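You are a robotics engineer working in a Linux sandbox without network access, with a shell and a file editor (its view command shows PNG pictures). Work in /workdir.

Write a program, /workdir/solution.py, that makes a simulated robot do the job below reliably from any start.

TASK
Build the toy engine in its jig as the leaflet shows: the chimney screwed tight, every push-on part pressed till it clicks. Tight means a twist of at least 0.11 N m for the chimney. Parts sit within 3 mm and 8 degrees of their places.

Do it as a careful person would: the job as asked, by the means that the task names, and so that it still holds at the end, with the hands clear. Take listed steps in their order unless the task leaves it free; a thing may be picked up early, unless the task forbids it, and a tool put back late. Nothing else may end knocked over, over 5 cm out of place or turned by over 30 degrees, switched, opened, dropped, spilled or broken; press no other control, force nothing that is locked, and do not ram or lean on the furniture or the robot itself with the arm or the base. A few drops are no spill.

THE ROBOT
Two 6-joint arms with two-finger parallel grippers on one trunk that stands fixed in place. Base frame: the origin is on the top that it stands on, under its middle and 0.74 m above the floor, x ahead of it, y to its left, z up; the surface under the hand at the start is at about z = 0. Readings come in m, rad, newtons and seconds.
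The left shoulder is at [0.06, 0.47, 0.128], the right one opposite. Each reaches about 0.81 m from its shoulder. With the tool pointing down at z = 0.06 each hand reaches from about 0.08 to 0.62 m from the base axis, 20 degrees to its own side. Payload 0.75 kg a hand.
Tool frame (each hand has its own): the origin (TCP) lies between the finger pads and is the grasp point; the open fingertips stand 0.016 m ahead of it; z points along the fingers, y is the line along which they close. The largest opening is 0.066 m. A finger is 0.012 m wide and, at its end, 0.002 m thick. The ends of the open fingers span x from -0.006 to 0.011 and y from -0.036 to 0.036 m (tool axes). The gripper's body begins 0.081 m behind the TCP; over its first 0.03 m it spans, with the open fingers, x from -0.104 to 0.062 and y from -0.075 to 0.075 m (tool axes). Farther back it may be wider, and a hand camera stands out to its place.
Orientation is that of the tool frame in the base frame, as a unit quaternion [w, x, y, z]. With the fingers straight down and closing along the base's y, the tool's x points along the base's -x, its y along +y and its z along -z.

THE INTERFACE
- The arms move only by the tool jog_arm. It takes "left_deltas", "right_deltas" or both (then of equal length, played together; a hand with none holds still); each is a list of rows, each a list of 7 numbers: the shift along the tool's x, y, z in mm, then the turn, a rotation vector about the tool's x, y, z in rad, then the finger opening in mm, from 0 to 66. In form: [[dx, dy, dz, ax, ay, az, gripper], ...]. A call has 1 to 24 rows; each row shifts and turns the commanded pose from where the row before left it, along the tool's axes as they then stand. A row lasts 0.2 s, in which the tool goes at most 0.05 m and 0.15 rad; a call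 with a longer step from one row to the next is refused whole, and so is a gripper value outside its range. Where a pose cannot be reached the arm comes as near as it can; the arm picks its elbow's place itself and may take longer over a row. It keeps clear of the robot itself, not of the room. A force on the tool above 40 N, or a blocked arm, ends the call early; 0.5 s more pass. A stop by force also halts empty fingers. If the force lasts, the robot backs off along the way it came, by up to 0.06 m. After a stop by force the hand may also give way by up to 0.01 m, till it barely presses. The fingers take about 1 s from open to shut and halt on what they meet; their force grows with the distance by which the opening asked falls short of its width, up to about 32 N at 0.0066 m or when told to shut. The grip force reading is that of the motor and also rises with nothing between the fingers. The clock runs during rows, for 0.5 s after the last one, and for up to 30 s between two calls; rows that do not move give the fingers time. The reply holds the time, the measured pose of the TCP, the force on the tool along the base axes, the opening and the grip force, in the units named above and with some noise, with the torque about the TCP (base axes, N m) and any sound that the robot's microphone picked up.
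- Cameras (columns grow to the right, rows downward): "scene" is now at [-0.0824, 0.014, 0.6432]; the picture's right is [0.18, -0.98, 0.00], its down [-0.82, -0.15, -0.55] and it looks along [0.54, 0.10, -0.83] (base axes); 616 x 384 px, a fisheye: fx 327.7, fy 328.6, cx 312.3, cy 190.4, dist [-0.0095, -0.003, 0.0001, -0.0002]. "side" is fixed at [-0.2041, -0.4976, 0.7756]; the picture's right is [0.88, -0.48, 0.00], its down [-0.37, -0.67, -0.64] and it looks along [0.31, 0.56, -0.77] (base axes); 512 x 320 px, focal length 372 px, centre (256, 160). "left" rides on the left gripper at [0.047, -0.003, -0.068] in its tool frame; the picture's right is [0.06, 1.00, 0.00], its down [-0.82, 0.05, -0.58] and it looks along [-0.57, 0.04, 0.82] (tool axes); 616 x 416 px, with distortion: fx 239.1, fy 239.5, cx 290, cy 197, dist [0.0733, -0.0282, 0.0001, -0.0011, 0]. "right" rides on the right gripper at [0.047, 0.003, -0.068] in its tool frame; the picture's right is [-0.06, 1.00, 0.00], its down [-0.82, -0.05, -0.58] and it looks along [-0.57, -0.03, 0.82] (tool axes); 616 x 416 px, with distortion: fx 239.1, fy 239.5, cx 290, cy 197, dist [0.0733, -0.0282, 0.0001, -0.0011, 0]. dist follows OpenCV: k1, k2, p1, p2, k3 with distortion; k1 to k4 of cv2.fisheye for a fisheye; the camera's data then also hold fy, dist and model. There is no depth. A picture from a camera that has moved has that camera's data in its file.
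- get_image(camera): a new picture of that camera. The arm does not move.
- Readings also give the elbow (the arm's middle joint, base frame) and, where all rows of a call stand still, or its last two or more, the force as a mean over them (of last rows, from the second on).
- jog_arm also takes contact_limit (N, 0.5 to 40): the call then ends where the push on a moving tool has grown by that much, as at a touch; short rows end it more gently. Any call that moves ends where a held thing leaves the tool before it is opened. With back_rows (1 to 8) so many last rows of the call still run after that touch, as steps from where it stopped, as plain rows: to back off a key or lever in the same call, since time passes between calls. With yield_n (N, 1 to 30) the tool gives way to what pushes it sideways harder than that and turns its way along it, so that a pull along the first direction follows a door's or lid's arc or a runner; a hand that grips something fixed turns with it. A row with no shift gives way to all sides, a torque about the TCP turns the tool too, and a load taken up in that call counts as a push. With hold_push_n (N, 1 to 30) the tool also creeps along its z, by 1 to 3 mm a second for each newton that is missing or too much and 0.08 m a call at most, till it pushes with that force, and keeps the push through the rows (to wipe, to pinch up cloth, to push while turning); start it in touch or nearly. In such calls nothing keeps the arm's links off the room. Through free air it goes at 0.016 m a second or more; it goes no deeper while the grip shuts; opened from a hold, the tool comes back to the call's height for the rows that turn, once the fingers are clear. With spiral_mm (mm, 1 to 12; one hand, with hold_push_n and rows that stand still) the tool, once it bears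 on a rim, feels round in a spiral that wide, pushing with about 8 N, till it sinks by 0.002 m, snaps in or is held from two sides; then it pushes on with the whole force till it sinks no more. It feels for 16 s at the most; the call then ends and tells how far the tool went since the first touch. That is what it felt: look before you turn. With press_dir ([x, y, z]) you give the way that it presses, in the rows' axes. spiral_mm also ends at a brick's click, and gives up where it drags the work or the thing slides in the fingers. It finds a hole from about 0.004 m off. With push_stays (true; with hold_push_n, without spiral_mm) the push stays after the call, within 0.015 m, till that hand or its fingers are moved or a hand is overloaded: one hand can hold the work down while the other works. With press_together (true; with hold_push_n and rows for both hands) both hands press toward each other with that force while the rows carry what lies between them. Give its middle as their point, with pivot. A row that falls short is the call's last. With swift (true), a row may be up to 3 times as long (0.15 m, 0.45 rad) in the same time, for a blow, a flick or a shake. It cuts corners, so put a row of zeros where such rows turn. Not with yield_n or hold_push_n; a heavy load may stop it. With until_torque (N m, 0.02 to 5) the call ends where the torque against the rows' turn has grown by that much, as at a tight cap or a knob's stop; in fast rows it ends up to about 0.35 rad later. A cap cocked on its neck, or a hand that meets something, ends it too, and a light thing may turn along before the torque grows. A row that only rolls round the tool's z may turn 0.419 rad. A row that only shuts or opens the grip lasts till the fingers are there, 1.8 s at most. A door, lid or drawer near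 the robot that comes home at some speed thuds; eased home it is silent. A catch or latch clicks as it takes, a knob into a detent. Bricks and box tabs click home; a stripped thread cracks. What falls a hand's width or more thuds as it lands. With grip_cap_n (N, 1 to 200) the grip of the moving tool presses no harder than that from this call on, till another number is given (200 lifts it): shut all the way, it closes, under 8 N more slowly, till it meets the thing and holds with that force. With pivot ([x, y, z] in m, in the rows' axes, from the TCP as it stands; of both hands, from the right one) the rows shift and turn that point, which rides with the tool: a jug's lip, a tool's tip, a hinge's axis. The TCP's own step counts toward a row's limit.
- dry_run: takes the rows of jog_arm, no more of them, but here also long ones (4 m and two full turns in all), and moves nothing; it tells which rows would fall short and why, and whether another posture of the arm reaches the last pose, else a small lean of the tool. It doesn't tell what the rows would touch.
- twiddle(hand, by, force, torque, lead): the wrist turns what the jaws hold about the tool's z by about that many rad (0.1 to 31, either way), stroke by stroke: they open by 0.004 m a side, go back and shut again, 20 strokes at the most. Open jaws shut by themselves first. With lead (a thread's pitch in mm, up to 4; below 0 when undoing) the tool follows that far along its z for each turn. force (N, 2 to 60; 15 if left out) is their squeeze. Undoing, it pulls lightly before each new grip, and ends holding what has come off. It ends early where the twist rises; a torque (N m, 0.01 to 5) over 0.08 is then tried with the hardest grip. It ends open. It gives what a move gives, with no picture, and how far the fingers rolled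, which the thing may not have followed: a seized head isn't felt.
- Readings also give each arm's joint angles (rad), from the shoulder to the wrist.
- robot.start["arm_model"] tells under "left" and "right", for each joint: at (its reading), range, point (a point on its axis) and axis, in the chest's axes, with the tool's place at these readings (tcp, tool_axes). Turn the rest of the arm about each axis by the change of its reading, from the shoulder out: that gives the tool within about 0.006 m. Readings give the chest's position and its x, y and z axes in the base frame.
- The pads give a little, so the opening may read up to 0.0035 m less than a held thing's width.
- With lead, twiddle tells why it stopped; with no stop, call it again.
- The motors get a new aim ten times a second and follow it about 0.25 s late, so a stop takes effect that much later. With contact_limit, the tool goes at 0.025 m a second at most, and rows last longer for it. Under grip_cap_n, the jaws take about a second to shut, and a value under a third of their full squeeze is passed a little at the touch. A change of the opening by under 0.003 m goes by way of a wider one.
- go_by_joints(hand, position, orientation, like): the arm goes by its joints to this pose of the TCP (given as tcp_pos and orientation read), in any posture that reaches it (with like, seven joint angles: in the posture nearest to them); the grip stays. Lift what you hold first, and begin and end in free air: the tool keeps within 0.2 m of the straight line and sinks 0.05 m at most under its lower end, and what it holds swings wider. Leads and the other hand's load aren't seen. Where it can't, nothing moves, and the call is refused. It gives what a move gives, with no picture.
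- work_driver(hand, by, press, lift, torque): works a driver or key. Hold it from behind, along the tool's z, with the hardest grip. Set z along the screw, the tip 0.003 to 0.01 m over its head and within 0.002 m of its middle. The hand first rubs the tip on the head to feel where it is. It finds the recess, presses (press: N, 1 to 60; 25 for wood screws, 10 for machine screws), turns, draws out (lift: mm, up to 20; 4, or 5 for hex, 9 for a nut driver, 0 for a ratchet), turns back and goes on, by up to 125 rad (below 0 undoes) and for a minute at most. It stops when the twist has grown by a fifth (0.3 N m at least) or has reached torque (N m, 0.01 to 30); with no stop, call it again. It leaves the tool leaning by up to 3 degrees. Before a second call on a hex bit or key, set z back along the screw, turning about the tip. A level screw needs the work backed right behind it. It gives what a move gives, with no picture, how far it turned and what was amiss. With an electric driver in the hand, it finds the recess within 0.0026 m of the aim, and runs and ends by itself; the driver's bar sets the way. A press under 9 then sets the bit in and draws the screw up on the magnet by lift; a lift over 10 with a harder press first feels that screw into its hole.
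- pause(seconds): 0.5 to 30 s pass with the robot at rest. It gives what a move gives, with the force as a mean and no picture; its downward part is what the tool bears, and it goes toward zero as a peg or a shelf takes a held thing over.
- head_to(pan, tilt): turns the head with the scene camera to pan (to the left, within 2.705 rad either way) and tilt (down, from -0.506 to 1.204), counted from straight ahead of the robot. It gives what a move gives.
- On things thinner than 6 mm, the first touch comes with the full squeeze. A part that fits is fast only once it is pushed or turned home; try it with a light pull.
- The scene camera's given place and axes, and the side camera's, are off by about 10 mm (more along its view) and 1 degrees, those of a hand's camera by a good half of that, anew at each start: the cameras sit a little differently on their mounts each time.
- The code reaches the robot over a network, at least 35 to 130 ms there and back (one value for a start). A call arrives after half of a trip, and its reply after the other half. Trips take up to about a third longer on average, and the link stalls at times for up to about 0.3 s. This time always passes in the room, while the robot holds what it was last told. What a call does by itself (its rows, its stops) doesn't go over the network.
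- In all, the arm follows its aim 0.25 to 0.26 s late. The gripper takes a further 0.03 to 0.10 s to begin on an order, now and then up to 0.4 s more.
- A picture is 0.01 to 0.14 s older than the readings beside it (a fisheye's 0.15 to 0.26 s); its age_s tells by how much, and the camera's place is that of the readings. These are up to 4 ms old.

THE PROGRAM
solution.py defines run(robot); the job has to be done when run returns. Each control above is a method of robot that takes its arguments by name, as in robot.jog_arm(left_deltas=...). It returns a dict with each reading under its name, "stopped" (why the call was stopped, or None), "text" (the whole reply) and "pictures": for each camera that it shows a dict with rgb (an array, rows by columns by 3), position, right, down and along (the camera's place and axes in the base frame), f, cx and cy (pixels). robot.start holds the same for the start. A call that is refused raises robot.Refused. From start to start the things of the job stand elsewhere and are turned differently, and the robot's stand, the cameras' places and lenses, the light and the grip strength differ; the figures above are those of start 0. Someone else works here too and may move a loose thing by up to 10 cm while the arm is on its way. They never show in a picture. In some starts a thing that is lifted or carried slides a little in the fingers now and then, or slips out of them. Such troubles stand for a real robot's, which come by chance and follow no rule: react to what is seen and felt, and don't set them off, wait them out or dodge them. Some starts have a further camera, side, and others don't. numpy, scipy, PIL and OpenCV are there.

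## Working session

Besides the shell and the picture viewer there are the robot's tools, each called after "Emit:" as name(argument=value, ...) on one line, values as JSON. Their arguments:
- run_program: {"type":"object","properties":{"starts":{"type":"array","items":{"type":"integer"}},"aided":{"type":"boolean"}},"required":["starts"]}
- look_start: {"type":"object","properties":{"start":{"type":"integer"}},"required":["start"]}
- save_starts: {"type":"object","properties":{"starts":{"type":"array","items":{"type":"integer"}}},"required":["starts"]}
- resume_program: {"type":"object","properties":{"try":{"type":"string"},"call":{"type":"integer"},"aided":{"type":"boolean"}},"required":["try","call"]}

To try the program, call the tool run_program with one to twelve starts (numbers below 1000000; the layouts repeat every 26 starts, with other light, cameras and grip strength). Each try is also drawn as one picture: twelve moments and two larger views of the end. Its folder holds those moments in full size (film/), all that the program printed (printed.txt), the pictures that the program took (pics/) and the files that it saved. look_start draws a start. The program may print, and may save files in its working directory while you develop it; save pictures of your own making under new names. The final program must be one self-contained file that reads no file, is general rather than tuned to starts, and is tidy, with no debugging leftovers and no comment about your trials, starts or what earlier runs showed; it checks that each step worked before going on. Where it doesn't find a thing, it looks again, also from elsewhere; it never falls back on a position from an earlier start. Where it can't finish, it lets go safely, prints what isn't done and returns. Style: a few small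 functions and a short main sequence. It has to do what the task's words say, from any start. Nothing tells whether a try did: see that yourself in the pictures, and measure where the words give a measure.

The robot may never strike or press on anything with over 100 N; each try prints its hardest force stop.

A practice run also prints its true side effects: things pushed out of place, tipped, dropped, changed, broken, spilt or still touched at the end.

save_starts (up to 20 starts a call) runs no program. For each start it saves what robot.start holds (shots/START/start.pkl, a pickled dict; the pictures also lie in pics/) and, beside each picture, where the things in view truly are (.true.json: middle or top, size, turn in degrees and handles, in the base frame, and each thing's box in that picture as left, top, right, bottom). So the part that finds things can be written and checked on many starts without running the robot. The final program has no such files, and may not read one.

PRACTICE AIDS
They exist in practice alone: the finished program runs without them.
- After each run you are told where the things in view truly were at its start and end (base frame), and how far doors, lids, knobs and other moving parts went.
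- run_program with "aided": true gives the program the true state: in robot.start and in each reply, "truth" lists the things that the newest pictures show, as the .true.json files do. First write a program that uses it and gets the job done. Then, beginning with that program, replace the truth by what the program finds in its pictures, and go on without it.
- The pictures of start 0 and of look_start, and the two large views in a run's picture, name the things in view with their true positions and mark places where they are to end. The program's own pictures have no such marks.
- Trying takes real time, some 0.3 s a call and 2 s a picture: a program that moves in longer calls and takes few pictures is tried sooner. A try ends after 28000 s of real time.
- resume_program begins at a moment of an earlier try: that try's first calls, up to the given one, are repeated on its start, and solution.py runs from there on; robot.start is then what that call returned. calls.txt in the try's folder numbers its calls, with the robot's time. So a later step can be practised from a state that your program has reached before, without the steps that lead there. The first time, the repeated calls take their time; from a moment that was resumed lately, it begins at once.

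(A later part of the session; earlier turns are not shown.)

```bash
cd /workdir && cat src/d_arm.py src/f_bench.py
```

```text
# ---------------------------------------------------------------- the arms

JOINTS = [0, 1, 3, 4, 5, 6]
TRAIL = np.array([1.5, 11, 6, 2, 2.5, 2.5]) / 1000  # how far friction keeps each joint behind its aim (rad)
STIFFNESS = np.array([43, 265, 227, 10, 37, 10])  # N m / rad
MARGINS = np.array([0.1, 0.03, 0.03, 0.4, 0.1, 0.1])  # how far planned ways keep each joint from its stops (rad)
FINGERS_DOWN = pose(turn=np.pi * Y)
PAD = flat(2.3, 0, 16)  # the middle of the fingertips in the tool's frame


class Arm:
    """One arm. Its true joint angles are the read ones plus offsets; all poses asked of it are true ones."""

    def __init__(self, robot, side):
        start, model = robot.start, robot.start['arm_model'][side]
        chest = framed(start['chest position'], *start['chest axes'])
        self.robot, self.side, self.opening, self.held = robot, side, 66.0, None
        self.snaps = self.pops = 0  # how often it has heard a joint take, and come loose
        self.axes = unit(np.array(model['axis'])[JOINTS] @ chest[:3, :3].T)
        self.pivots = carry(chest, np.array(model['point'])[JOINTS] * 1000)
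        self.outward, self.elbow_room = np.sign(self.pivots[0, 1]), 40
        self.rest, self.limits = np.array(model['at'])[JOINTS], np.array(model['range'])[JOINTS]
        self.rest_tool = chest @ framed(model['tcp'], *model['tool_axes'])
        self.given_mount = inv(self.rest_tool) @ View(start['pictures'][side]).given
        self.mount, self.offsets = self.given_mount, np.zeros(6)
        self.note(start)
        self.command, self.sag, self.trail = pose(self.tool[:3, 3] + 6 * Z) @ FINGERS_DOWN, 0, TRAIL
        self.sag = (self.joints - self.aim).clip(-0.03, 0.03)

    def chain(self, joints):
        """The tool's pose at these joint angles, and how each joint moves it."""
        T, axes, pivots = np.eye(4), [], []
        for axis, pivot, angle in zip(self.axes, self.pivots, joints - self.rest):
            axes.append(T[:3, :3] @ axis)
            pivots.append(carry(T, pivot))
            T = T @ pose(pivot, axis * angle) @ pose(-pivot)
        T = T @ self.rest_tool
        return T, np.c_[np.cross(axes, T[:3, 3] - pivots), axes].T

    def solve(self, target, joints):
        """The joint angles near these that give the pose, or None."""
        for _ in range(25):
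            T, slopes = self.chain(joints)
            change = np.linalg.lstsq(slopes, gap(T, target), rcond=None)[0]
            joints = joints + change / max(1, abs(change).max() / 0.4)
            if abs(change).max() < 1e-4:
                return joints
        return None

    def note(self, reply):
        w, *xyz = reply[self.side + '_orientation']
        read = pose(np.array(reply[self.side + '_tcp_pos']) * 1000, Rotation.from_quat([*xyz, w]).as_rotvec())
        rough = np.array(reply[self.side + '_joint angles'])[JOINTS]
        fine = self.solve(read, rough)
        self.joints = rough if fine is None else fine
        self.gap = reply[self.side + '_finger_gap'] * 1000
        self.twist = -read[:3, 2] @ reply[self.side + '_torque']
        heard = reply['text'].partition('heard:')[2].partition('\n')[0]
        self.snaps, self.pops = self.snaps + heard.count('snap'), self.pops + heard.count('pop')
        self.reply = reply

    @property
    def tool(self):
        return self.chain(self.joints + self.offsets)[0]

    @property
    def aim(self):
        """The read joint angles at which the arm would come to rest but for friction."""
        joints = self.solve(self.command, self.joints)
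        return self.joints if joints is None else joints + self.sag

    def misreading(self, T):
        """What takes read poses to true ones where the tool is at T."""
        joints = self.solve(T, self.joints)
        return np.eye(4) if joints is None else T @ inv(self.chain(joints - self.offsets)[0])

    def look(self):
        """A new picture, with the pose of the camera that took it."""
        view = View(self.robot.get_image(camera=self.side)['pictures'][self.side])
        view.joints, view.pose, view.fingers = self.joints, self.tool @ self.mount, placed(fingers(self.gap), inv(self.mount))
        view.expect([])
        return view

    def deltas(self, poses):
        return {self.side + '_deltas': [[*unstep(inv(a) @ b).tolist(), float(self.opening)] for a, b in zip(poses, poses[1:])]}

    def send(self, aims, **options):
        """Plays these aims; tells whether they ran to their end. A stop that was not asked for is a trouble."""
        poses = [self.command]
        for aim in aims:
            poses += between(poses[-1], self.chain(aim - self.sag)[0], 48, 0.145)
        for first in range(0, len(poses) - 1, 24):
            try:
                self.note(self.robot.jog_arm(**self.deltas(poses[first:first + 25]), **options))
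            except self.robot.Refused as refusal:
                raise Trouble(refusal) from None
            stop = self.reply['stopped'] or 'out of reach' * ('out of reach' in self.reply['text'])
            if stop:
                self.command = self.chain(self.joints)[0]
                if 'asked' in stop:
                    return False
                if 'left the tool' in stop:
                    self.held = None
                if 'out of reach' in self.reply['text']:
                    self.sag = self.sag.clip(-4 * TRAIL, 4 * TRAIL)
                    self.back_off(22 * ("robot's body" in self.reply['text']))
                raise Trouble(stop)
        self.command = poses[-1]
        return True

    def back_off(self, aside=0):
        """Rises, straightens the hand, and moves by so many mm away from the post or its own foot, whichever is nearer."""
        away = min(((self.command[:3, 3] - foot) * (1, 1, 0) for foot in (0, self.pivots[0])), key=norm)
        above = raised(self.command, 24)
        T = pose(aside * unit(away)) @ turned(above, 0.4 * np.cross(Z, above[:3, 2]))
        self.note(self.robot.jog_arm(**self.deltas([self.command, *between(self.command, above, 8, 1), *between(above, T, 10, 0.1)])))
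        self.command = self.chain(self.joints)[0] if self.reply['stopped'] or 'out of reach' in self.reply['text'] else T

    def route(self, targets, pace, margin=0):
        """Read joint angles along straight lines through these poses, or None where one is out of reach."""
        T, joints, way = self.tool, self.joints + self.offsets, []
        stops = self.limits.T * [[1], [-1]]
        bounds = (np.outer((1, -1), self.joints) - 0.15).clip(stops, stops + margin)
        for target in targets:
            for T in between(T, target, pace, pace / 300):
                joints = self.solve(T, joints)
                if joints is None or (np.outer((1, -1), joints - self.offsets) < bounds).any():
                    return None
                way.append(joints - self.offsets)
        return way

    def heading(self, T):
        """The tool's turn about the upright, counted so that the wrist does not pass its stop."""
        swing = np.arctan2(*(T[:3, 3] - self.pivots[0])[1::-1])
        return swing + (yaw_of(T @ FINGERS_DOWN) - swing + np.pi) % (2 * np.pi) - np.pi

    def strain(self, poses):
        """What each pose costs for a nearly straight arm or wrist, or for an elbow that sticks out past the table."""
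        shoulder, elbow, _, wrist = self.pivots[1:5]
        upper, fore, tool = norm(np.diff([shoulder, elbow, wrist, self.rest_tool[:3, 3]], axis=0))
        way, pointing = np.array(poses)[:, :3] @ (0, 0, -tool, 1) - shoulder, np.array(poses)[:, :3, 2]
        span, ahead = norm(way), unit(way * (1, 1, 0))
        rise = np.arcsin(way[:, 2] / span) + np.arccos(np.clip((upper ** 2 + span ** 2 - fore ** 2) / (2 * upper * span), -1, 1))
        elbow, side = upper * (np.cos(rise)[:, None] * ahead + np.outer(np.sin(rise), Z)), np.cross(Z, ahead)
        bend = np.hypot((np.cross(side, unit(way - elbow)) * pointing).sum(1).clip(0), (side * pointing).sum(1))
        out = self.outward * elbow[:, 1] - self.elbow_room
        excess = np.maximum([(out + 35) / 5, (span + 20 - upper - fore) / 2.2, (0.45 - bend) * 15], 0)
        return np.where((out > 0) | (bend < 0.07), np.inf, (excess ** 2).sum(0))

    def allows(self, targets):
        """Whether the arm can pass through these poses without meeting the robot."""
        way = self.route(targets, 120, MARGINS)
        if way is None or len(way) > 24:
            return False
        poses = [self.command, *[self.chain(joints - self.sag)[0] for joints in way]]
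        return 'would fall short' not in self.robot.dry_run(**self.deltas(poses))['text']

    def go(self, *targets, pace=35, free=True):
        """Moves through these poses, each joint's aim leading it by as much as it trails; learns that in free air."""
        way = self.route(targets, pace)
        if way is None:
            self.back_off()
            raise Trouble('out of reach')
        before = [self.joints, *way][-min(len(way) + 1, 3)]
        moves = np.diff([self.joints, *way], axis=0)
        sense = np.clip(np.where(abs(moves) > 0.001, moves, way - self.joints) / 0.001, -1, 1)
        aims = list(way + sense * self.trail)
        self.send(aims + aims[-1:] * 2)
        if free:
            lag, moved = aims[-1] - self.joints, self.joints - before
            sense = np.sign(np.where(abs(moved) > 0.002, moved, lag))
            excess = lag - np.where(abs(moved) > 0.002, sense * self.trail, lag.clip(-self.trail, self.trail))
            self.sag = self.sag - 0.6 * excess
            self.trail = (self.trail + 0.1 * sense * excess * (pace < 10)).clip(0.5 * TRAIL, 1.6 * TRAIL)

    def ease(self, target, within=(0.5, 0.6, 1.5)):
        """Creeps to a pose nearby till it is within so many mm."""
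        for attempt in range(5):
            miss = abs(gap(self.tool, target))
            say('ease', attempt, gap(target, self.tool)[:3], self.sag * 1000, self.trail * 1000, self.joints) if attempt > 1 and miss[:3].max() > 4 else 0
            if attempt > 1 and miss[:3].max() > 7.5:
                raise Trouble('something is in the way')
            if (miss > np.r_[within, [0.6 * DEG] * 3]).any():
                self.go(target, pace=4)

    def grip(self, opening):
        self.opening = min(opening, 66)
        self.send([self.aim] * 3)

    def torques(self, force):
        """The joint torques that bear down with this force (N), and with none sideways."""
        return self.chain(self.joints + self.offsets)[1][2] * -force / 1000

    def push(self, force):
        """Bears down by aiming the soft joints beyond where they are."""
        aim = self.joints + self.torques(force) / STIFFNESS + self.trail * np.clip(self.torques(force), -1, 1)
        self.send([*np.linspace(self.aim, aim, 5)[1:], aim, aim])

    def relax(self):
        self.send([self.joints] * 3)


# ---------------------------------------------------------------- the work place

HAND = np.vstack([Shape([solid], 14).points for solid in (
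    box(DARK, (-24, 24), (-75, 75), (-111, -81)), box(DARK, (-8, 8), (-75, 75), (-111, -81)),
    box(DARK, (-112, -20), (-22, 22), (-150, -95)), box(DARK, (-112, -20), (-7, 7), (-150, -95)),
    box(DARK, (20, 62), (-14, 14), (-90, -60)), box(DARK, (-40, 40), (-40, 40), (-230, -111)))])
FINGER = Shape([(DARK, np.vstack([box(DARK, (-4, 8.5), (0, 2), [16])[1], box(DARK, (-19, 25), (0, 30), [-40])[1]]))], 5).points
PARKING = ((290, 440, 140), (240, 440, 140), (330, 400, 160), (300, 300, 200))
HEAD_TURNS = ((0, 1.2), (0.8, 1.1), (-0.8, 1.1), (0, 0.8), (2, 1.2), (-2, 1.2))


def hand(opening):
    """Points on the hand, in the tool's frame."""
    return np.vstack([HAND, FINGER + (0, opening / 2, 0), FINGER * (1, -1, 1) - (0, opening / 2, 0)])


def seat_of(part):
    return flat(part.seat[0], 0, part.seat[1])


def centre_of(part, T):
    return carry(T, middle_of(part.name))


@cache
def looks(name, rest):
    return Looks(alone(name, rests(name)[rest]))


class Bench:
    """The robot, and what it knows of the things round it."""

    def __init__(self, robot):
        self.robot, self.arms = robot, [Arm(robot, 'left'), Arm(robot, 'right')]
        self.jig = self.engine = self.table = None
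        self.todo, self.built, self.loose, self.fallen = WORKS + BODY, [], {}, {}
        self.tried, self.slid = [], []  # the grasps that failed, and the parts that slid in the fingers
        self.fixtures = alone('post') + [(SHAPES['shoulder'], flat(*arm.pivots[0, :2])) for arm in self.arms]

    def others(self, but=None):
        """All things that stand about, as (shape, pose) pairs."""
        loose = [(SHAPES[part.name], T) for part, T in self.loose.items() if part != but]
        return self.fixtures + loose + placed(self.built, self.engine)

    def lose(self, part, where):
        """Notes that a part, last at this pose, may now lie anyhow."""
        self.loose.pop(part, None)
        self.fallen[part] = where

    def room(self, arm, poses, opening, but=None):
        """How near the hand, with what it holds, comes to anything at each of these poses."""
        points = [hand(opening)]
        if arm.held is not None and but is None:
            load = SHAPES[self.todo[0].name].points
            for swing in (-0.2, 0.2):
                points.append(carry(turned(PAD, swing * Y) @ inv(PAD) @ arm.held, load[::len(load) // 120 + 1]))
        points = np.array([carry(T, np.vstack(points)) for T in poses])
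        return np.minimum(clearance(points, self.others(but)).min(1), points[:, :len(HAND), 2].min(1) + 2)

    def plan(self, arm, target, then=()):
        """The way up, across and down to a pose that keeps clearest of everything and allows what comes then."""
        start, ways = arm.tool, []
        spin = (arm.heading(target) - arm.heading(start)) / 2 * Z
        for height in (0, 75, 95, 120, 150, 190, 240):
            first, last = (raised(T, max(height - T[2, 3], 0)) for T in (start, target))
            half = gap(turned(first, spin), turned(last, -spin)) / 2
            middle = pose(half[:3]) @ turned(turned(first, spin), half[3:])
            away = unit((middle[:3, 3] - arm.pivots[0]) * (1, 1, 0))
            for aside in (0 * X, half[:3] * (1, -1, 0), half[:3] * (-1, 1, 0), 60 * X, -60 * X, 50 * away, 110 * away):
                way = [first, pose(aside) @ middle, last, target]
                poses = [T for a, b in zip([start, *way], way) for T in between(a, b, 15, 0.12)]
                strain = arm.strain(poses)[2:].sum() / 4
                if strain < np.inf:
                    crowding = np.maximum(22 - self.room(arm, poses, max(arm.opening, arm.gap)), 0)
                    ways.append((-len(poses) - strain - (crowding ** 2).sum() / 8, way))
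        return next((way for _, way in best_first(ways)[:6] if arm.allows([*way, *then])), None)

    def travel(self, arm, target):
        way = self.plan(arm, target)
        if way is None:
            raise Trouble('no clear way')
        say('way', [T[:3, 3].round() for T in way])
        arm.go(*way)

    def visit(self, arm, targets):
        """Goes to the first of these poses that is free and can be reached; tells whether there was one."""
        for target in targets:
            way = self.room(arm, [target], 66)[0] > 15 and self.plan(arm, target)
            if way:
                arm.go(*way)
                return True
        return False

    def park(self, arm):
        """Takes the hand out of the way, and out of the view of the head's camera."""
        targets = [flat(x, y * arm.outward, z, -90 * DEG * arm.outward) @ FINGERS_DOWN for x, y, z in PARKING]
        if self.jig is None and norm(gap(arm.tool, targets[0])[:3]) > 40:
            arm.go(flat(240, arm.tool[1, 3], 200) @ FINGERS_DOWN, targets[0])
        if min(norm(gap(arm.tool, target)[:3]) for target in targets) > 40:
            self.visit(arm, targets)

    def work_with(self, front):
        """Gives the arm on that end of the jig, and parks the other."""
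        idle, arm = sorted(self.arms, key=lambda arm: (arm.pivots[0] @ self.jig[:3, 0]) * (1 if front else -1))
        self.park(idle)
        self.engine = raised(self.jig, BED)
        return arm

    def loose_joints(self):
        """How many of the push-on parts that are on have not clicked, or have popped since."""
        return sum(part.clicks for part in WORKS + BODY if part not in self.todo) - sum(arm.snaps - arm.pops for arm in self.arms)

    def head_views(self):
        """Pictures from the head in one direction after another, set right by the jig once that is known."""
        for pan, tilt in HEAD_TURNS:
            for arm in self.arms:
                self.park(arm)
            self.robot.head_to(pan=pan, tilt=tilt)
            view = View(self.robot.get_image(camera='scene')['pictures']['scene'])
            if self.jig is not None:
                group = alone('jig') + placed(self.built, flat(0, 0, BED))
                fit = Fit(view, group, inv(view.pose) @ self.jig, doubt_at(self.jig, view.pose, (10, 10, 15), 1))
                say('anchor', fit.quality, six(inv(view.pose) @ self.jig @ inv(fit.pose)))
                view.pose = self.jig @ inv(fit.pose) if fit.quality > 0.35 else view.pose
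            yield view

    def find(self, group, enough, bias=0.08):
        """Where a large thing stands, and the picture that shows it; None if no picture shows it half well enough."""
        middle, heading = (np.zeros(3), 0) if self.jig is None else (self.jig[:3, 3], yaw_of(self.jig))
        found = [(0.6 * enough, None, None)]
        for view in self.head_views():
            found = best_first(found + [(score, T, view) for score, T in Looks(group).find([view], middle, 520, heading, bias)
                                        if self.table is None or self.margin(T[:3, 3]) > -40])
            say('large', [(round(score, 2), T is not None and six(T).round()) for score, T, _ in found[:3]])
            if found[0][0] > enough:
                break
        return found[0][1:]

    def find_jig(self):
        """The jig's front is the end with the red arrow."""
        T, view = self.find(alone('jig'), 0.15)
        if T is None:
            raise Trouble('the jig is not to be seen')
        arrow = np.array([[(end * x, y, 5.4) for x in (98, 101, 104) for y in (-3, 0, 3)] for end in (1, -1)])
        redness = sample(view.tints, view.project(carry(inv(view.pose) @ T, arrow)))[..., 0].max(1)
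        say('arrow', redness)
        self.jig = T @ flat(0, 0, 0, np.pi * redness.argmax())

    def find_table(self):
        """The table's outline, which also tells how far the elbows may stick out."""
        view = next(self.head_views())
        grid = np.stack(np.meshgrid(np.arange(-700, 700, 10), np.arange(-900, 900, 10), [0]), -1)[:, :, 0]
        points = carry(inv(view.pose), grid)
        table = (sample(view.like(TABLE), view.project(points)) > 0.3) & view.shows(points)
        table = grid[cv2.morphologyEx(table.astype(np.uint8), cv2.MORPH_OPEN, np.ones((3, 3))) > 0, :2]
        self.table = ConvexHull(table).equations
        for arm in self.arms:
            arm.elbow_room = max(np.percentile(arm.outward * (table[:, 1] - arm.pivots[0, 1]), 99.7) - 85, 25)
            say('elbow room', arm.elbow_room)

    def find_fixtures(self):
        """The table, the leaflet on its stand, and the rack with the wheelsets."""
        self.find_table()
        self.fixtures = self.fixtures[:3] + alone('jig', self.jig)
        leaflet, _ = self.find(alone('leaflet'), 0.2, bias=1)
        rack, _ = self.find(alone('rack') + [(SHAPES[part.name], flat(x, 0, RACK)) for part, x in SLOTS.items()], 0.1)
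        if leaflet is not None:
            self.fixtures += alone('leaflet', leaflet)
        if rack is not None:
            rack = rack @ flat(0, 0, 0, np.pi * (rack[:2, 0] @ self.jig[:2, 0] < 0))
            self.fixtures += alone('rack', rack)
            self.loose = {part: rack @ flat(x, 0, RACK) for part, x in SLOTS.items()}

    def margin(self, points):
        """How far inside the table's edge the outermost of these points lies."""
        return -(np.atleast_2d(points)[:, :2] @ self.table[:, :2].T + self.table[:, 2]).max()

    def spot(self, views, part, middle, radius):
        """Where a part may lie, as (score, pose) pairs: upright, unless it has fallen; askew only if two views show it."""
        found, others = [], self.others(part)
        for view in views:
            view.expect(others)
        for i, rest in enumerate(rests(part.name)[:None if part in self.fallen else 1]):
            for score, T in looks(part.name, i).find(views, middle, radius, yaw_of(self.jig), count=6 // len(views), askew=len(views) > 1):
                centre = centre_of(part, T @ rest)[None]
                if self.margin(centre) > -20 and clearance(centre, others)[0] > (0 if part in self.fallen else 6):
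                    found.append((score, T @ rest))
        return best_first(found)

    def survey(self):
        """Finds the parts on the table, the large ones first, looking round till all are found."""
        for view in self.head_views():
            for part in sorted(set(self.todo) - set(self.loose), key=lambda part: (-size_of(part.name), part)):
                for score, T in self.spot([view], part, self.jig[:3, 3], 520)[:1]:
                    say('survey', part.name, score, six(T))
                    if score > 0.1:
                        self.loose[part] = T
            if len(self.loose) == len(self.todo):
                return


# ---------------------------------------------------------------- finding a part that was moved or fell

def hand_views(bench, arm, point, distance, most):
    """Pictures of a point from different sides, as far as the hand can go there."""
    views, arm.opening = [], 66
    for pitch, roll in ((0, 0), (0, 26), (26, 0), (-22, 10), (22, 32), (0, -22)):
        if len(views) < most and bench.visit(arm, [viewpoint(arm, point, distance, yaw, pitch, roll) for yaw in (0, 30, -30, 60)]):
            views.append(arm.look())
    return views


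def explain(bench, views, part, where):
    """(score, pose) pairs for the part, the best first: just where it was thought to lie, or anywhere near."""
    found, rest = bench.spot(views, part, centre_of(part, where), 110), rests(part.name)
    twin, i = max(product(where @ twins(part.name), range(len(rest))), key=lambda pair: pair[0][2, :3] @ rest[pair[1]][2, :3])
    score, T = looks(part.name, i).judge(views, twin @ inv(rest[i]), askew=len(views) > 1)
    say('explain', score, [(round(score, 2), six(inv(where) @ T).round()) for score, T in found[:3]])
    return best_first([(score * (1.1 if len(views) == 1 else 0.85), T @ rest[i]), *found])


def leads(bench, arm, part, last):
    """Poses at which a lost part may be: where it was last, then what wide pictures show, the nearer the likelier."""
    yield last
    tried = [centre_of(part, last)]
    wide = (view for point in [tried[0] * (1, 1, 0), *[carry(bench.jig, (x, y, 0)) for x in (-230, 230, 0) for y in (-80, 120)]]
            for view in hand_views(bench, arm, point, 280, 1))
    for view in chain(islice(wide, 1), bench.head_views(), wide):
        found, before = bench.spot([view], part, tried[0], 480), len(tried)
        for score, T in best_first((score / (1 + norm(gap(last, T)[:2]) / 400), T) for score, T in found):
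            if score > 0.05 and len(tried) < before + 2 and norm((centre_of(part, T) - tried)[:, :2]).min() > 25:
                say('lead', score, six(T))
                tried.append(centre_of(part, T))
                yield T


def search_for(bench, arm, part):
    """Checks one lead after another from close by, asking less of the pictures the longer it takes."""
    found = []
    for count, where in enumerate(leads(bench, arm, part, bench.fallen.setdefault(part, bench.jig))):
        views = hand_views(bench, arm, centre_of(part, where), 140 + size_of(part.name), 2)
        found = best_first(found + explain(bench, views, part, where)) if views else found
        if found and found[0][0] > 0.24 * 0.85 ** count:
            break
    if not found or found[0][0] < 0.08:
        raise Trouble('it is not to be seen')
    say('FOUND', part.name, found[0][0], six(found[0][1]))
    bench.loose[part] = where = found[0][1]
    if tilt_of(where) < DEG and clearance(carry(where, SHAPES[part.name].points), bench.others(part)).min() > 4:
        del bench.fallen[part]
```

```bash
cd /workdir && cat src/h_main.py src/e_calibration.py src/b_parts.py
```

```text
def get_clear(bench, arm, part):
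    """After a trouble: rises, and stands the part aside if it is still in the hand."""
    if arm.held is None or arm.gap < 5:
        bench.lose(part, bench.loose.get(part, flat(*(arm.tool @ PAD)[:2, 3]) @ rests(part.name)[0]))
        return let_go(arm)
    arm.go(raised(arm.tool, 30), pace=5, free=False)
    with suppress(Trouble):
        see_held(bench, arm, arm.look(), 2)
    put_aside(bench, arm, part)


def clear_away(bench, arm):
    """Sets down what the hand still holds, on a free spot or else where it is, and parks the hand."""
    if arm.held is not None:
        with suppress(Trouble):
            get_clear(bench, arm, bench.todo[0])
    if arm.held is not None:
        with suppress(Trouble):
            arm.send(arm.route([raised(arm.tool, 18 - arm.tool[2, 3])], 4) or [], contact_limit=6)
        with suppress(Trouble):
            let_go(arm)
    with suppress(Trouble):
        bench.park(arm)


def take(bench, arm, part):
    """Picks the part up, first righting or shifting it where it lies awkwardly."""
    for _ in range(4):
        if pick(bench, arm, part):
            return
        put_aside(bench, arm, part)
    raise Trouble('it lies awkwardly')


def landed(bench, arm, part):
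    """Whether a part that was lost over its seat has come to sit there."""
    seat = bench.engine @ seat_of(part)
    return (part not in bench.loose and norm(gap(bench.fallen[part], seat)[:2]) < 40
            and bench.visit(arm, [raised(seat @ tool, 55) for tool in final_tools(bench, arm, part)])
            and sits(bench, arm, part, 2.5 * (part.name == 'chimney')))


def fasten(bench, arm, part, clicked):
    """Screws or presses the part that is in its place, and checks it by its twist, its click or its looks."""
    if part.name == 'chimney':
        return screw_down(bench, arm, part)
    if arm.opening == 0:
        let_go(arm, 11 if part in BODY else 4.5)
    if part.name == 'roof' and not clicked():
        press_lightly(bench, arm, part)
    elif part.clicks and not clicked():
        press_again(bench, arm, part, final_tools(bench, arm, part)[0])
    if not (clicked() if part.clicks else sits(bench, arm, part)):
        bench.loose[part] = bench.engine @ seat_of(part)
        raise Trouble('it does not sit right')


def put_on(bench, part):
    """Does one step of the leaflet with the arm on that end of the jig, beginning again after a trouble."""
    def clicked():
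        return part.clicks and arm.snaps > snaps

    arm = bench.work_with(front=part in BODY)
    snaps = arm.snaps
    for attempt in range(8):
        try:
            if attempt and not clicked():
                get_clear(bench, arm, part)
            if not (attempt and (clicked() or landed(bench, arm, part))):
                take(bench, arm, part)
                line_up(bench, arm, part)
                insert(bench, arm, part)
            return fasten(bench, arm, part, clicked)
        except Trouble as trouble:
            print(f'{part.name}: {trouble}')
            say('TROUBLE', part.name, trouble, six(arm.tool), arm.gap)
    raise Trouble(f'the {part.name} could not be put on')


def mend(bench):
    """After a pop: presses the parts that carry others once more, from behind and so under the roof's eaves."""
    for part, lean in ((BODY[6]._replace(hold=(-18.7, 8)), -40), (BODY[0]._replace(hold=(-10, 11)), 0)):
        if bench.loose_joints() > 0 and all(part.name != other.name for other in bench.todo):
            with suppress(Trouble):
                press_again(bench, bench.work_with(front=False), part, final_tool(part, lean))


def get_ready(bench):
    """Finds the jig and what stands round it, and calibrates both arms on the jig."""
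    bench.find_jig()
    bench.find_fixtures()
    first_guess, sightings = bench.jig, []
    for arm in bench.arms:
        learn_arm(bench, arm, first_guess, sightings)
        bench.park(arm)
    bench.find_fixtures()
    bench.survey()


def run(robot):
    bench = Bench(robot)
    try:
        get_ready(bench)
        for part in list(bench.todo):
            checkpoint(bench)
            put_on(bench, part)
            bench.built += alone(part.name, seat_of(part))
            bench.todo.remove(part)
            mend(bench)
        print('A push-on part has come loose.' if bench.loose_joints() > 0 else 'The engine is built.')
    except Trouble as trouble:
        print(f'Stopped: {trouble}. Not put on:', ', '.join(part.name for part in bench.todo))
    for arm in bench.arms:
        clear_away(bench, arm)


# ---------------------------------------------------------------- calibration

JOINT_ERRORS = np.array([0.7, 0.5, 0.7, 2, 2, 2.5]) * DEG


def calibrate(arms, jig, sightings):
    """Sets the arms' joint offsets and camera mounts that explain the sightings best; gives the jig's pose.

    A sighting is an arm, its read joint angles (None for its own fingers), a fitted pose and that pose's doubt.
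    """
    usual = np.r_[30, 30, 1, 0.002, 0.002, 0.1, np.tile(np.r_[JOINT_ERRORS, [5] * 3, [0.6 * DEG] * 3], len(arms))]
    errors = np.zeros(len(usual))
    for round_ in range(8):
        rows, misses = [np.diag(1 / usual)], [errors / usual]
        for arm, joints, seen, doubt in sightings:
            own, slopes = 6 + 12 * arms.index(arm), np.zeros((6, len(usual)))
            T = arm.given_mount @ step(errors[own + 6:own + 12]) @ seen
            slopes[:, own + 6:own + 12] = adjoint(inv(seen))
            if joints is not None:
                tool, by_joint = arm.chain(joints + errors[own:own + 6])
                slopes[:, :6] = -np.eye(6)
                slopes[:, own:own + 6] = adjoint(inv(T) @ pose(turn=-unstep(tool)[3:])) @ by_joint
                T = inv(jig @ step(errors[:6])) @ tool @ T
            scale = inv(np.linalg.cholesky(doubt))
            if round_ > 2:
                scale /= np.sqrt(1 + (norm(scale @ unstep(T)) / 4) ** 2)
            rows.append(scale @ slopes)
            misses.append(scale @ unstep(T))
        errors -= np.linalg.lstsq(np.vstack(rows), np.concatenate(misses), rcond=None)[0]
    for arm, own in zip(arms, errors[6:].reshape(-1, 12)):
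        arm.offsets, arm.mount = own[:6], arm.given_mount @ step(own[6:])
    return jig @ step(errors[:6])


def viewpoint(arm, point, distance, yaw=0, pitch=0, roll=0):
    """A tool pose from which the hand's camera sees a point between the fingers (angles in degrees)."""
    T = (flat(0, 0, 0, (yaw - 90) * arm.outward * DEG) @ pose(turn=-pitch * DEG * Y)
         @ pose(turn=-roll * arm.outward * DEG * X) @ FINGERS_DOWN)
    T[:3, 3] = point - T[:3, :3] @ (arm.mount[:3, 3] + distance * unit(np.array([-0.42, 0, 0.9])))
    return T


def learn_arm(bench, arm, first_guess, sightings):
    """Looks at the jig from many sides to learn where the hand and its camera truly are."""
    good = 0
    for *angles, roll in ((270, 0, 0, 0), (250, 30, 8, 0), (250, -30, 8, 0), (280, 0, 25, 0), (220, 0, -18, 0),
                          (220, 0, 0, 18), (220, 0, 0, -14), (170, 0, 0, 0)):
        if not bench.visit(arm, [viewpoint(arm, bench.jig[:3, 3], *angles, roll + more) for more in (0, 8, 16, 26)]):
            continue
        view = arm.look()
        guess, doubt = bench.jig, doubt_at(bench.jig, view.pose, 4, 2 if good < 3 else 1)
        if not good:
            for _, found in Looks(alone('jig')).find([view], bench.jig[:3, 3], 80, count=1):
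                guess = found @ flat(0, 0, 0, np.pi * (found[:2, 0] @ guess[:2, 0] < 0))
            doubt = spread((8, 8, 12), (3, 3, 4))
        fit = Fit(view, alone('jig'), inv(view.pose) @ guess, doubt, view.fingers)
        say('jig', angles, fit.quality)
        if fit.quality > 0.55:
            good += 1
            sightings.append((arm, view.joints, fit.pose, 2 * fit.doubt + doubt_at(bench.jig, view.pose, 0.7, 0.15)))
            if good > 3:
                fit = Fit(view, fingers(66), inv(arm.mount), doubt_at(arm.tool, view.pose, 2, 0.3))
                sightings += [(arm, None, fit.pose, 9 * fit.doubt + spread(0.3, 0.3))] * bool(fit.quality > 0.5)
            bench.jig = calibrate(bench.arms, first_guess, sightings)
    say('learnt', six(bench.jig), arm.offsets / DEG, six(inv(arm.given_mount) @ arm.mount))
    if good < 5:
        raise Trouble(f'the {arm.side} hand does not see the jig well enough')


# ---------------------------------------------------------------- the things (x to the engine's front, z up)

TABLE, WOOD, WHITE, STEEL = (105, 138, 168), (222, 200, 135), (235, 232, 230), (145, 145, 145)
GREY, BLACK, DARK, SHADED = (115, 115, 115), (55, 55, 58), (30, 30, 30), (100, 80, 20)
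RED, GREEN, BLUE, YELLOW, BRASS = (215, 55, 55), (55, 145, 70), (35, 70, 150), (235, 190, 50), (190, 150, 50)


def bevelled(colour, x, y, z, bevel):
    """A box with all its edges cut off."""
    corners = box(colour, x, y, z)[1]
    inward = bevel * np.sign(corners.mean(0) - corners)
    return colour, np.vstack([corners + inward * (1 - axis) for axis in np.eye(3)])


def hole(colour, radius):
    """How a hole in a part's underside looks."""
    return lathe(colour, 2, (0, 0), (radius, -0.02), (radius, 1), sides=16)


def jig():
    def wall(inner, outer):
        return [(inner, 5.3), (outer, 5.3), (outer, 30.7), (inner + 1.9, 30.7), (inner, 27.1)]
    return [box(WOOD, (-109.7, 109.7), (-41.7, 41.7), (0, 5.3)), box(WOOD, (-85.6, 85.6), (-18.7, 18.7), (5.3, 21.4)),
            prism(RED, 2, [(96.5, -9.1), (96.5, 9.1), (107.7, 0)], (5.3, 5.4)),
            prism(WOOD, 1, wall(85.6, 94), (-27, 27)), *mirrored(1, prism(WOOD, 1, wall(85.6, 94) * np.array([-1, 1]), (5, 27))),
            *mirrored(0, *mirrored(1, prism(WOOD, 0, wall(20.6, 27), (72, 85.6)),
                                   lathe(STEEL, 2, (101.9, 34), (3.6, 5.3), (3.6, 5.9), sides=16)))]


def rack():
    return [box(WOOD, (-84.7, 84.7), (-33.8, 33.8), (0, 4.2)),
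            *mirrored(0, lathe(STEEL, 2, (77.9, 0), (3.6, 4.2), (3.6, 5), sides=16))]


def chassis():
    ends = [-82.6, *[axle + side for axle in (-40, 4, 48) for side in (-2.5, 2.5)], 82.6]
    flanks = [prism(GREY, 1, [(a, 5), (b, 5), (b, 14.9), (b - 2.6 * (b < 82), 19.9), (a + 2.6 * (a > -82), 19.9), (a, 14.9)],
                    (17.6, 20)) for a, b in zip(ends[::2], ends[1::2])]
    return [box(GREY, (-85, 82.6), (-20, 20), (0, 2.4)), box(GREY, (-85, -82.6), (-20, 20), (2.4, 19.9)),
            box(RED, (82.6, 85), (-20, 20), (0, 19.9)), box(GREY, (-98, -95), (-3, 3), (4.8, 10.8)),
            box(GREY, (-80, -54), (-10, 10), (2.4, 8.3)), box(GREY, (-53.5, -51.8), (-9, 9), (2.4, 12.5)),
            box(GREY, (-82.5, -80.6), (-9, 9), (2.4, 15.9)), box(GREY, (-25.4, -23.7), (-6.5, 6.5), (2.4, 23)),
            box(RED, (30.3, 31.7), (-6.5, 6.5), (22, 23)), box(BLACK, (30.3, 31.7), (-6.5, 6.5), (2.4, 22)),
            box(BRASS, (28.4, 30.3), (-3.5, 3.5), (13.9, 20.5)),
            *[box(GREY, x, (-7.5, 7.5), (2.4, 10.8)) for x in ((-18.6, -12.2), (18.1, 24.5))],
            *[box(GREY, x, (-10.5, 10.5), (2.4, 12.3)) for x in ((52.3, 53.8), (77.6, 79.1))],
            *mirrored(1, *flanks, box(GREY, (-82.6, 82.6), (17.6, 20), (2.4, 5)),
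                      box(GREY, (-80, -74.5), (10.6, 12.6), (2.4, 17.5)), box(GREY, (56.7, 74.7), (11.9, 13.4), (2.4, 12.3)),
                      *[box(GREY, x, (7.6, 9.8), (2.4, 19.6)) for x in ((-18.6, -12.2), (18.1, 24.5))])]


def wheelset(colour):
    return [lathe(STEEL, 1, (0, 0), (2, -21.3), (2, 21.3), sides=12),
            *mirrored(1, lathe(colour, 1, (0, 0), (17.3, 22.5), (17.3, 28.4)), lathe(colour, 1, (0, 0), (18.9, 21.3), (18.9, 22.5)))]


def motor():
    outline = [(a * y, 7.5 + b * z) for y, z in ((9.6, 2.3), (6.5, 7.4)) for a in (-1, 1) for b in (-1, 1)]
    return [prism(RED, 0, outline, (-23, -18.8)), prism(STEEL, 0, outline, (-18.8, 1.6)),
            lathe(WHITE, 0, (0, 7.5), (2.6, 9.5), (2.6, 24), sides=16), *mirrored(1, box(BRASS, (-23, -20), (2.5, 4.7), (14, 15)))]


def footplate():
    def pad(back, front, half):
        return RED, np.vstack([box(RED, (back + d, front - d), (d - half, half - d), [z])[1] for z, d in ((16.6, 0), (21.9, 1.4))])
    return [box(RED, (-84.8, 84.8), (-28.9, 28.9), (14.6, 16.6)), *mirrored(1, box(RED, (-84.8, 84.8), (17.8, 20), (4.5, 14.6))),
            *mirrored(0, *mirrored(1, box(RED, (77, 82), (14, 17), (0, 4.5)))),
            pad(-81.2, -64.1, 19.8), pad(-54.7, -23.1, 21.7), lathe(RED, 2, (55.8, 0), (3.2, 16.6), (3.2, 58), sides=16),
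            lathe(STEEL, 2, (55.8, 0), (2.9, 58), (2.9, 68.5), sides=16),
            lathe(RED, 2, (-2, 0), (2.4, 16.6), (2.4, 23.8), sides=16), lathe(RED, 2, (78.3, 0), (2.1, 16.6), (2.1, 21.7), sides=16)]


def boiler():
    return [lathe(GREEN, 0, (0, 22.8), (18, -44), (18, 17.5)), lathe(BLACK, 0, (0, 22.8), (18, 17.5), (18, 43.3)),
            box(GREEN, (-44, 43), (-11.7, 11.7), (0, 10.3)),
            *[lathe(BRASS, 0, (0, 22.8), (18.2, x - 1), (18.2, x + 1)) for x in (-39.1, -20.2, 8.7)],
            lathe(GREEN, 2, (-7.2, 0), (9.5, 30), (9.5, 41.8)), lathe(GREEN, 2, (-7.2, 0), (2.7, 41.8), (2.7, 48.7), sides=16),
            lathe(BLACK, 2, (28.7, 0), (9.8, 30), (9.8, 41.8)), lathe(DARK, 2, (28.7, 0), (3.7, 41), (3.7, 41.82), sides=16),
            lathe(GREY, 0, (0, 22.8), (13.5, 43), (13.5, 44))]


def cab():
    return [*[wall for z in ((0, 22.7), (37, 43.8)) for wall in (*mirrored(0, box(BLUE, (16.6, 19), (-25, 25), z)),
                                                                 *mirrored(1, box(BLUE, (-16.6, 16.6), (22.6, 25), z)))],
            *mirrored(0, *mirrored(1, box(BLUE, (16.6, 19), (17.1, 25), (22.7, 37)), box(BLUE, (12.1, 16.6), (22.6, 25), (22.7, 37))))]


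def roof():
    arch = [(27.5 * s, 14.3 - 5.7 * s * s) for s in np.linspace(-1, 1, 11)]
    return [prism(WHITE, 0, [(-27.5, 6.3), (27.5, 6.3), *arch], (-20.5, 20.5)), box(WHITE, (-15, 15), (-20.5, 20.5), (0, 6.3))]


def post():
    pole = np.vstack([lathe(GREY, 2, (x, 0), (21, z), sides=16)[1] for x, z in ((0, 90), (-80, 420))])
    return [lathe(GREY, 2, (0, 0), (54, 0), (54, 50), sides=16), lathe(GREY, 2, (0, 0), (31, 50), (31, 100), sides=16), (GREY, pole)]


def finger():
    tip, root = box(DARK, (-2.8, 7.3), (0.1, 1.3), [16])[1], box(DARK, (-12.4, 18.3), (0.1, 26), [-40])[1]
    return [(DARK, np.vstack([tip, root])), box(DARK, (-14, 19), (0, 60), (-65, -38))]


SHAPES = {name: Shape(solids) for name, solids in {
    'jig': jig(), 'rack': rack(), 'chassis': chassis(), 'motor': motor(), 'footplate': footplate(), 'boiler': boiler(),
    'cab': cab(), 'roof': roof(), 'wheelset': wheelset(RED),
    'geared wheelset': [*wheelset(BLACK), lathe(WHITE, 1, (0, 0), (5.1, -2.9), (5.1, 2.9), sides=16)],
    'weight': [bevelled(STEEL, (-11, 11), (-11, 11), (0, 22), 0.5)],
    'cell': [lathe(GREEN, 0, (0, 7), (7, -25), (7, 13)), lathe(STEEL, 0, (0, 7), (7, 13), (7, 23.8))],
    'chimney': [lathe(BLACK, 2, (0, 0), (9.3, 0), (9.3, 2), (7.6, 4)), lathe(BLACK, 2, (0, 0), (7.6, 4), (7.6, 15)), hole(DARK, 3),
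                lathe(BLACK, 2, (0, 0), (7.6, 15), (11.5, 22), (11.5, 28.9)), lathe(DARK, 2, (0, 0), (8, 28), (8, 28.92))],
    'dome': [lathe(YELLOW, 2, (0, 0), (9.4, 0), (9.4, 10.8), (8, 14.9), (5, 17.2), (0.5, 18)), hole(SHADED, 3.1)],
    'headlamp': [bevelled(WHITE, (-5.4, 5.4), (-7.2, 7.2), (0, 18), 0.4), lathe(YELLOW, 0, (0, 11.2), (4.3, 5.2), (4.3, 6.3), sides=16),
                 hole(STEEL, 2.5)],
    'bunker': [*mirrored(0, box(YELLOW, (9.1, 11.4), (-23, 23), (0, 23.7))), box(DARK, (-9.1, 9.1), (-20.6, 20.6), (16, 21.2)),
               *mirrored(1, box(YELLOW, (-9.1, 9.1), (20.6, 23), (0, 23.7)))],
    'leaflet': [prism(WHITE, 0, [(-96.5, 0), (37.5, 265), (96.5, 0)], (-210, 210))],
    'post': post(), 'pole': post()[1:],
    'shoulder': [lathe(DARK, 2, (0, 0), (88, 0), (80, 115), (65, 180), sides=16), lathe(DARK, 2, (0, 0), (113, 0), (113, 4), sides=16)],
    'finger': finger(), 'other finger': mirrored(1, *finger())[2:]}.items()}


def alone(name, T=np.eye(4)):
    return [(SHAPES[name], T)]


def placed(group, T):
    return [(shape, T @ inside) for shape, inside in group]


def fingers(gap_mm):
    return alone('finger', flat(0, gap_mm / 2)) + alone('other finger', flat(0, -gap_mm / 2))


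# The leaflet's steps. seat: the part's place (x, z) in the chassis; hold: where upright fingertips lie on it (x, z);
# entry: how high over its seat it may first touch; hover: how high it is lined up;
# leans: by how many degrees the hand may lean to the front as it puts the part on, the best first.
Part = namedtuple('Part', 'name seat hold width entry hover leans clicks', defaults=(False,))
BED, DECK, RACK = 21.4, 32, 26
WORKS = [Part('chassis', (0, 0), (-6, 4), 40, 10, 25, (0, 10, 20, 28, -10)),
         Part('geared wheelset', (-40, 7.7), (0, 3), 57, 31, 46, (0,)),
         Part('wheelset', (4, 7.7), (0, 3), 57, 31, 46, (0,)),
         Part('wheelset', (48, 7.7), (0, 3), 57, 31, 46, (0,)),
         Part('motor', (-56.5, 8.3), (-9, 4.5), 19.5, 10, 28, (0, 12)),
         Part('weight', (65.7, 2.4), (0, 13), 22, 11, 34, (0, -12)),
         Part('cell', (2.8, 10.8), (0, 3.5), 14, 13, 28, (0, 10, 18), True)]
BODY = [Part('footplate', (0, DECK - 16.6), (-13, 11), 58, 7, 22, (0, 10, 20, -8), True),
        Part('boiler', (27.1, DECK), (21, 15), 36, 53, 64, (0, 10)),
        Part('chimney', (55.8, DECK + 41.8), (0, 8), 20, 11, 24, (0,)),
        Part('dome', (19.9, DECK + 41.8), (0, 2.5), 19, 8, 22, (0,), True),
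        Part('headlamp', (78.3, DECK), (4.9, 3), 14, 7, 30, (20,), True),
        Part('bunker', (-72.6, DECK), (0, 6), 46, 7, 22, (12, 20, -6), True),
        Part('cab', (-38.9, DECK), (0, 20), 50, 7, 50, (6, 16), True),
        Part('roof', (-38.9, DECK + 38.4), (0, 3.5), 55, 7, 22, (6, 16), True)]
SLOTS = dict(zip(WORKS[1:4], (0, -52, 52)))


def middle_of(name):
    corners = SHAPES[name].corners
    return (corners.min(0) + corners.max(0)) / 2


def size_of(name):
    return norm(SHAPES[name].corners - middle_of(name)).max()


@cache
def twins(name):
    """The turns that bring a part onto itself."""
    spin = np.arange(0, 360, 6)[:, None] * DEG
    turns = {'cell': spin * X, 'chimney': spin * Z, 'dome': spin * Z,
             'weight': Rotation.create_group('O').as_rotvec()}.get(name, spin[::60] * Z)
    if 'wheelset' in name:
        turns = np.vstack([spin * Y, np.pi * (np.cos(spin / 2) * X + np.sin(spin / 2) * Z)])
    if name in ('bunker', 'cab', 'roof'):
        turns = spin[::30] * Z
    return np.array([pose(middle_of(name), turn) @ pose(-middle_of(name)) for turn in turns])


@cache
def rests(name):
    """The poses in which a part can lie on the table at the origin, the upright one first."""
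    ups = {'chassis': [Y, -Y, -Z], 'geared wheelset': [Y], 'wheelset': [Y], 'motor': [-Z, X, Y + 0.3 * Z, -Y + 0.3 * Z],
           'footplate': [Y - Z / 2, -Y - Z / 2, X / 3 - Z], 'boiler': [X, -X, *[side * Y + z * Z for side in (1, -1) for z in (-0.6, 0.3)]],
           'chimney': [Y + Z / 10, -Z], 'dome': [Y, -Z], 'headlamp': [X, -X, Y, -Y, -Z], 'bunker': [X, Y, -Z],
           'cab': [X, Y, -Z], 'roof': [-Z]}.get(name, [])
    turns = [pose(turn=Rotation.align_vectors([Z], [up])[0].as_rotvec()) for up in [Z, *ups]]
    return [pose(-carry(T, middle_of(name)) * (1, 1, 0) - carry(T, SHAPES[name].corners)[:, 2].min() * Z) @ T for T in turns]
```

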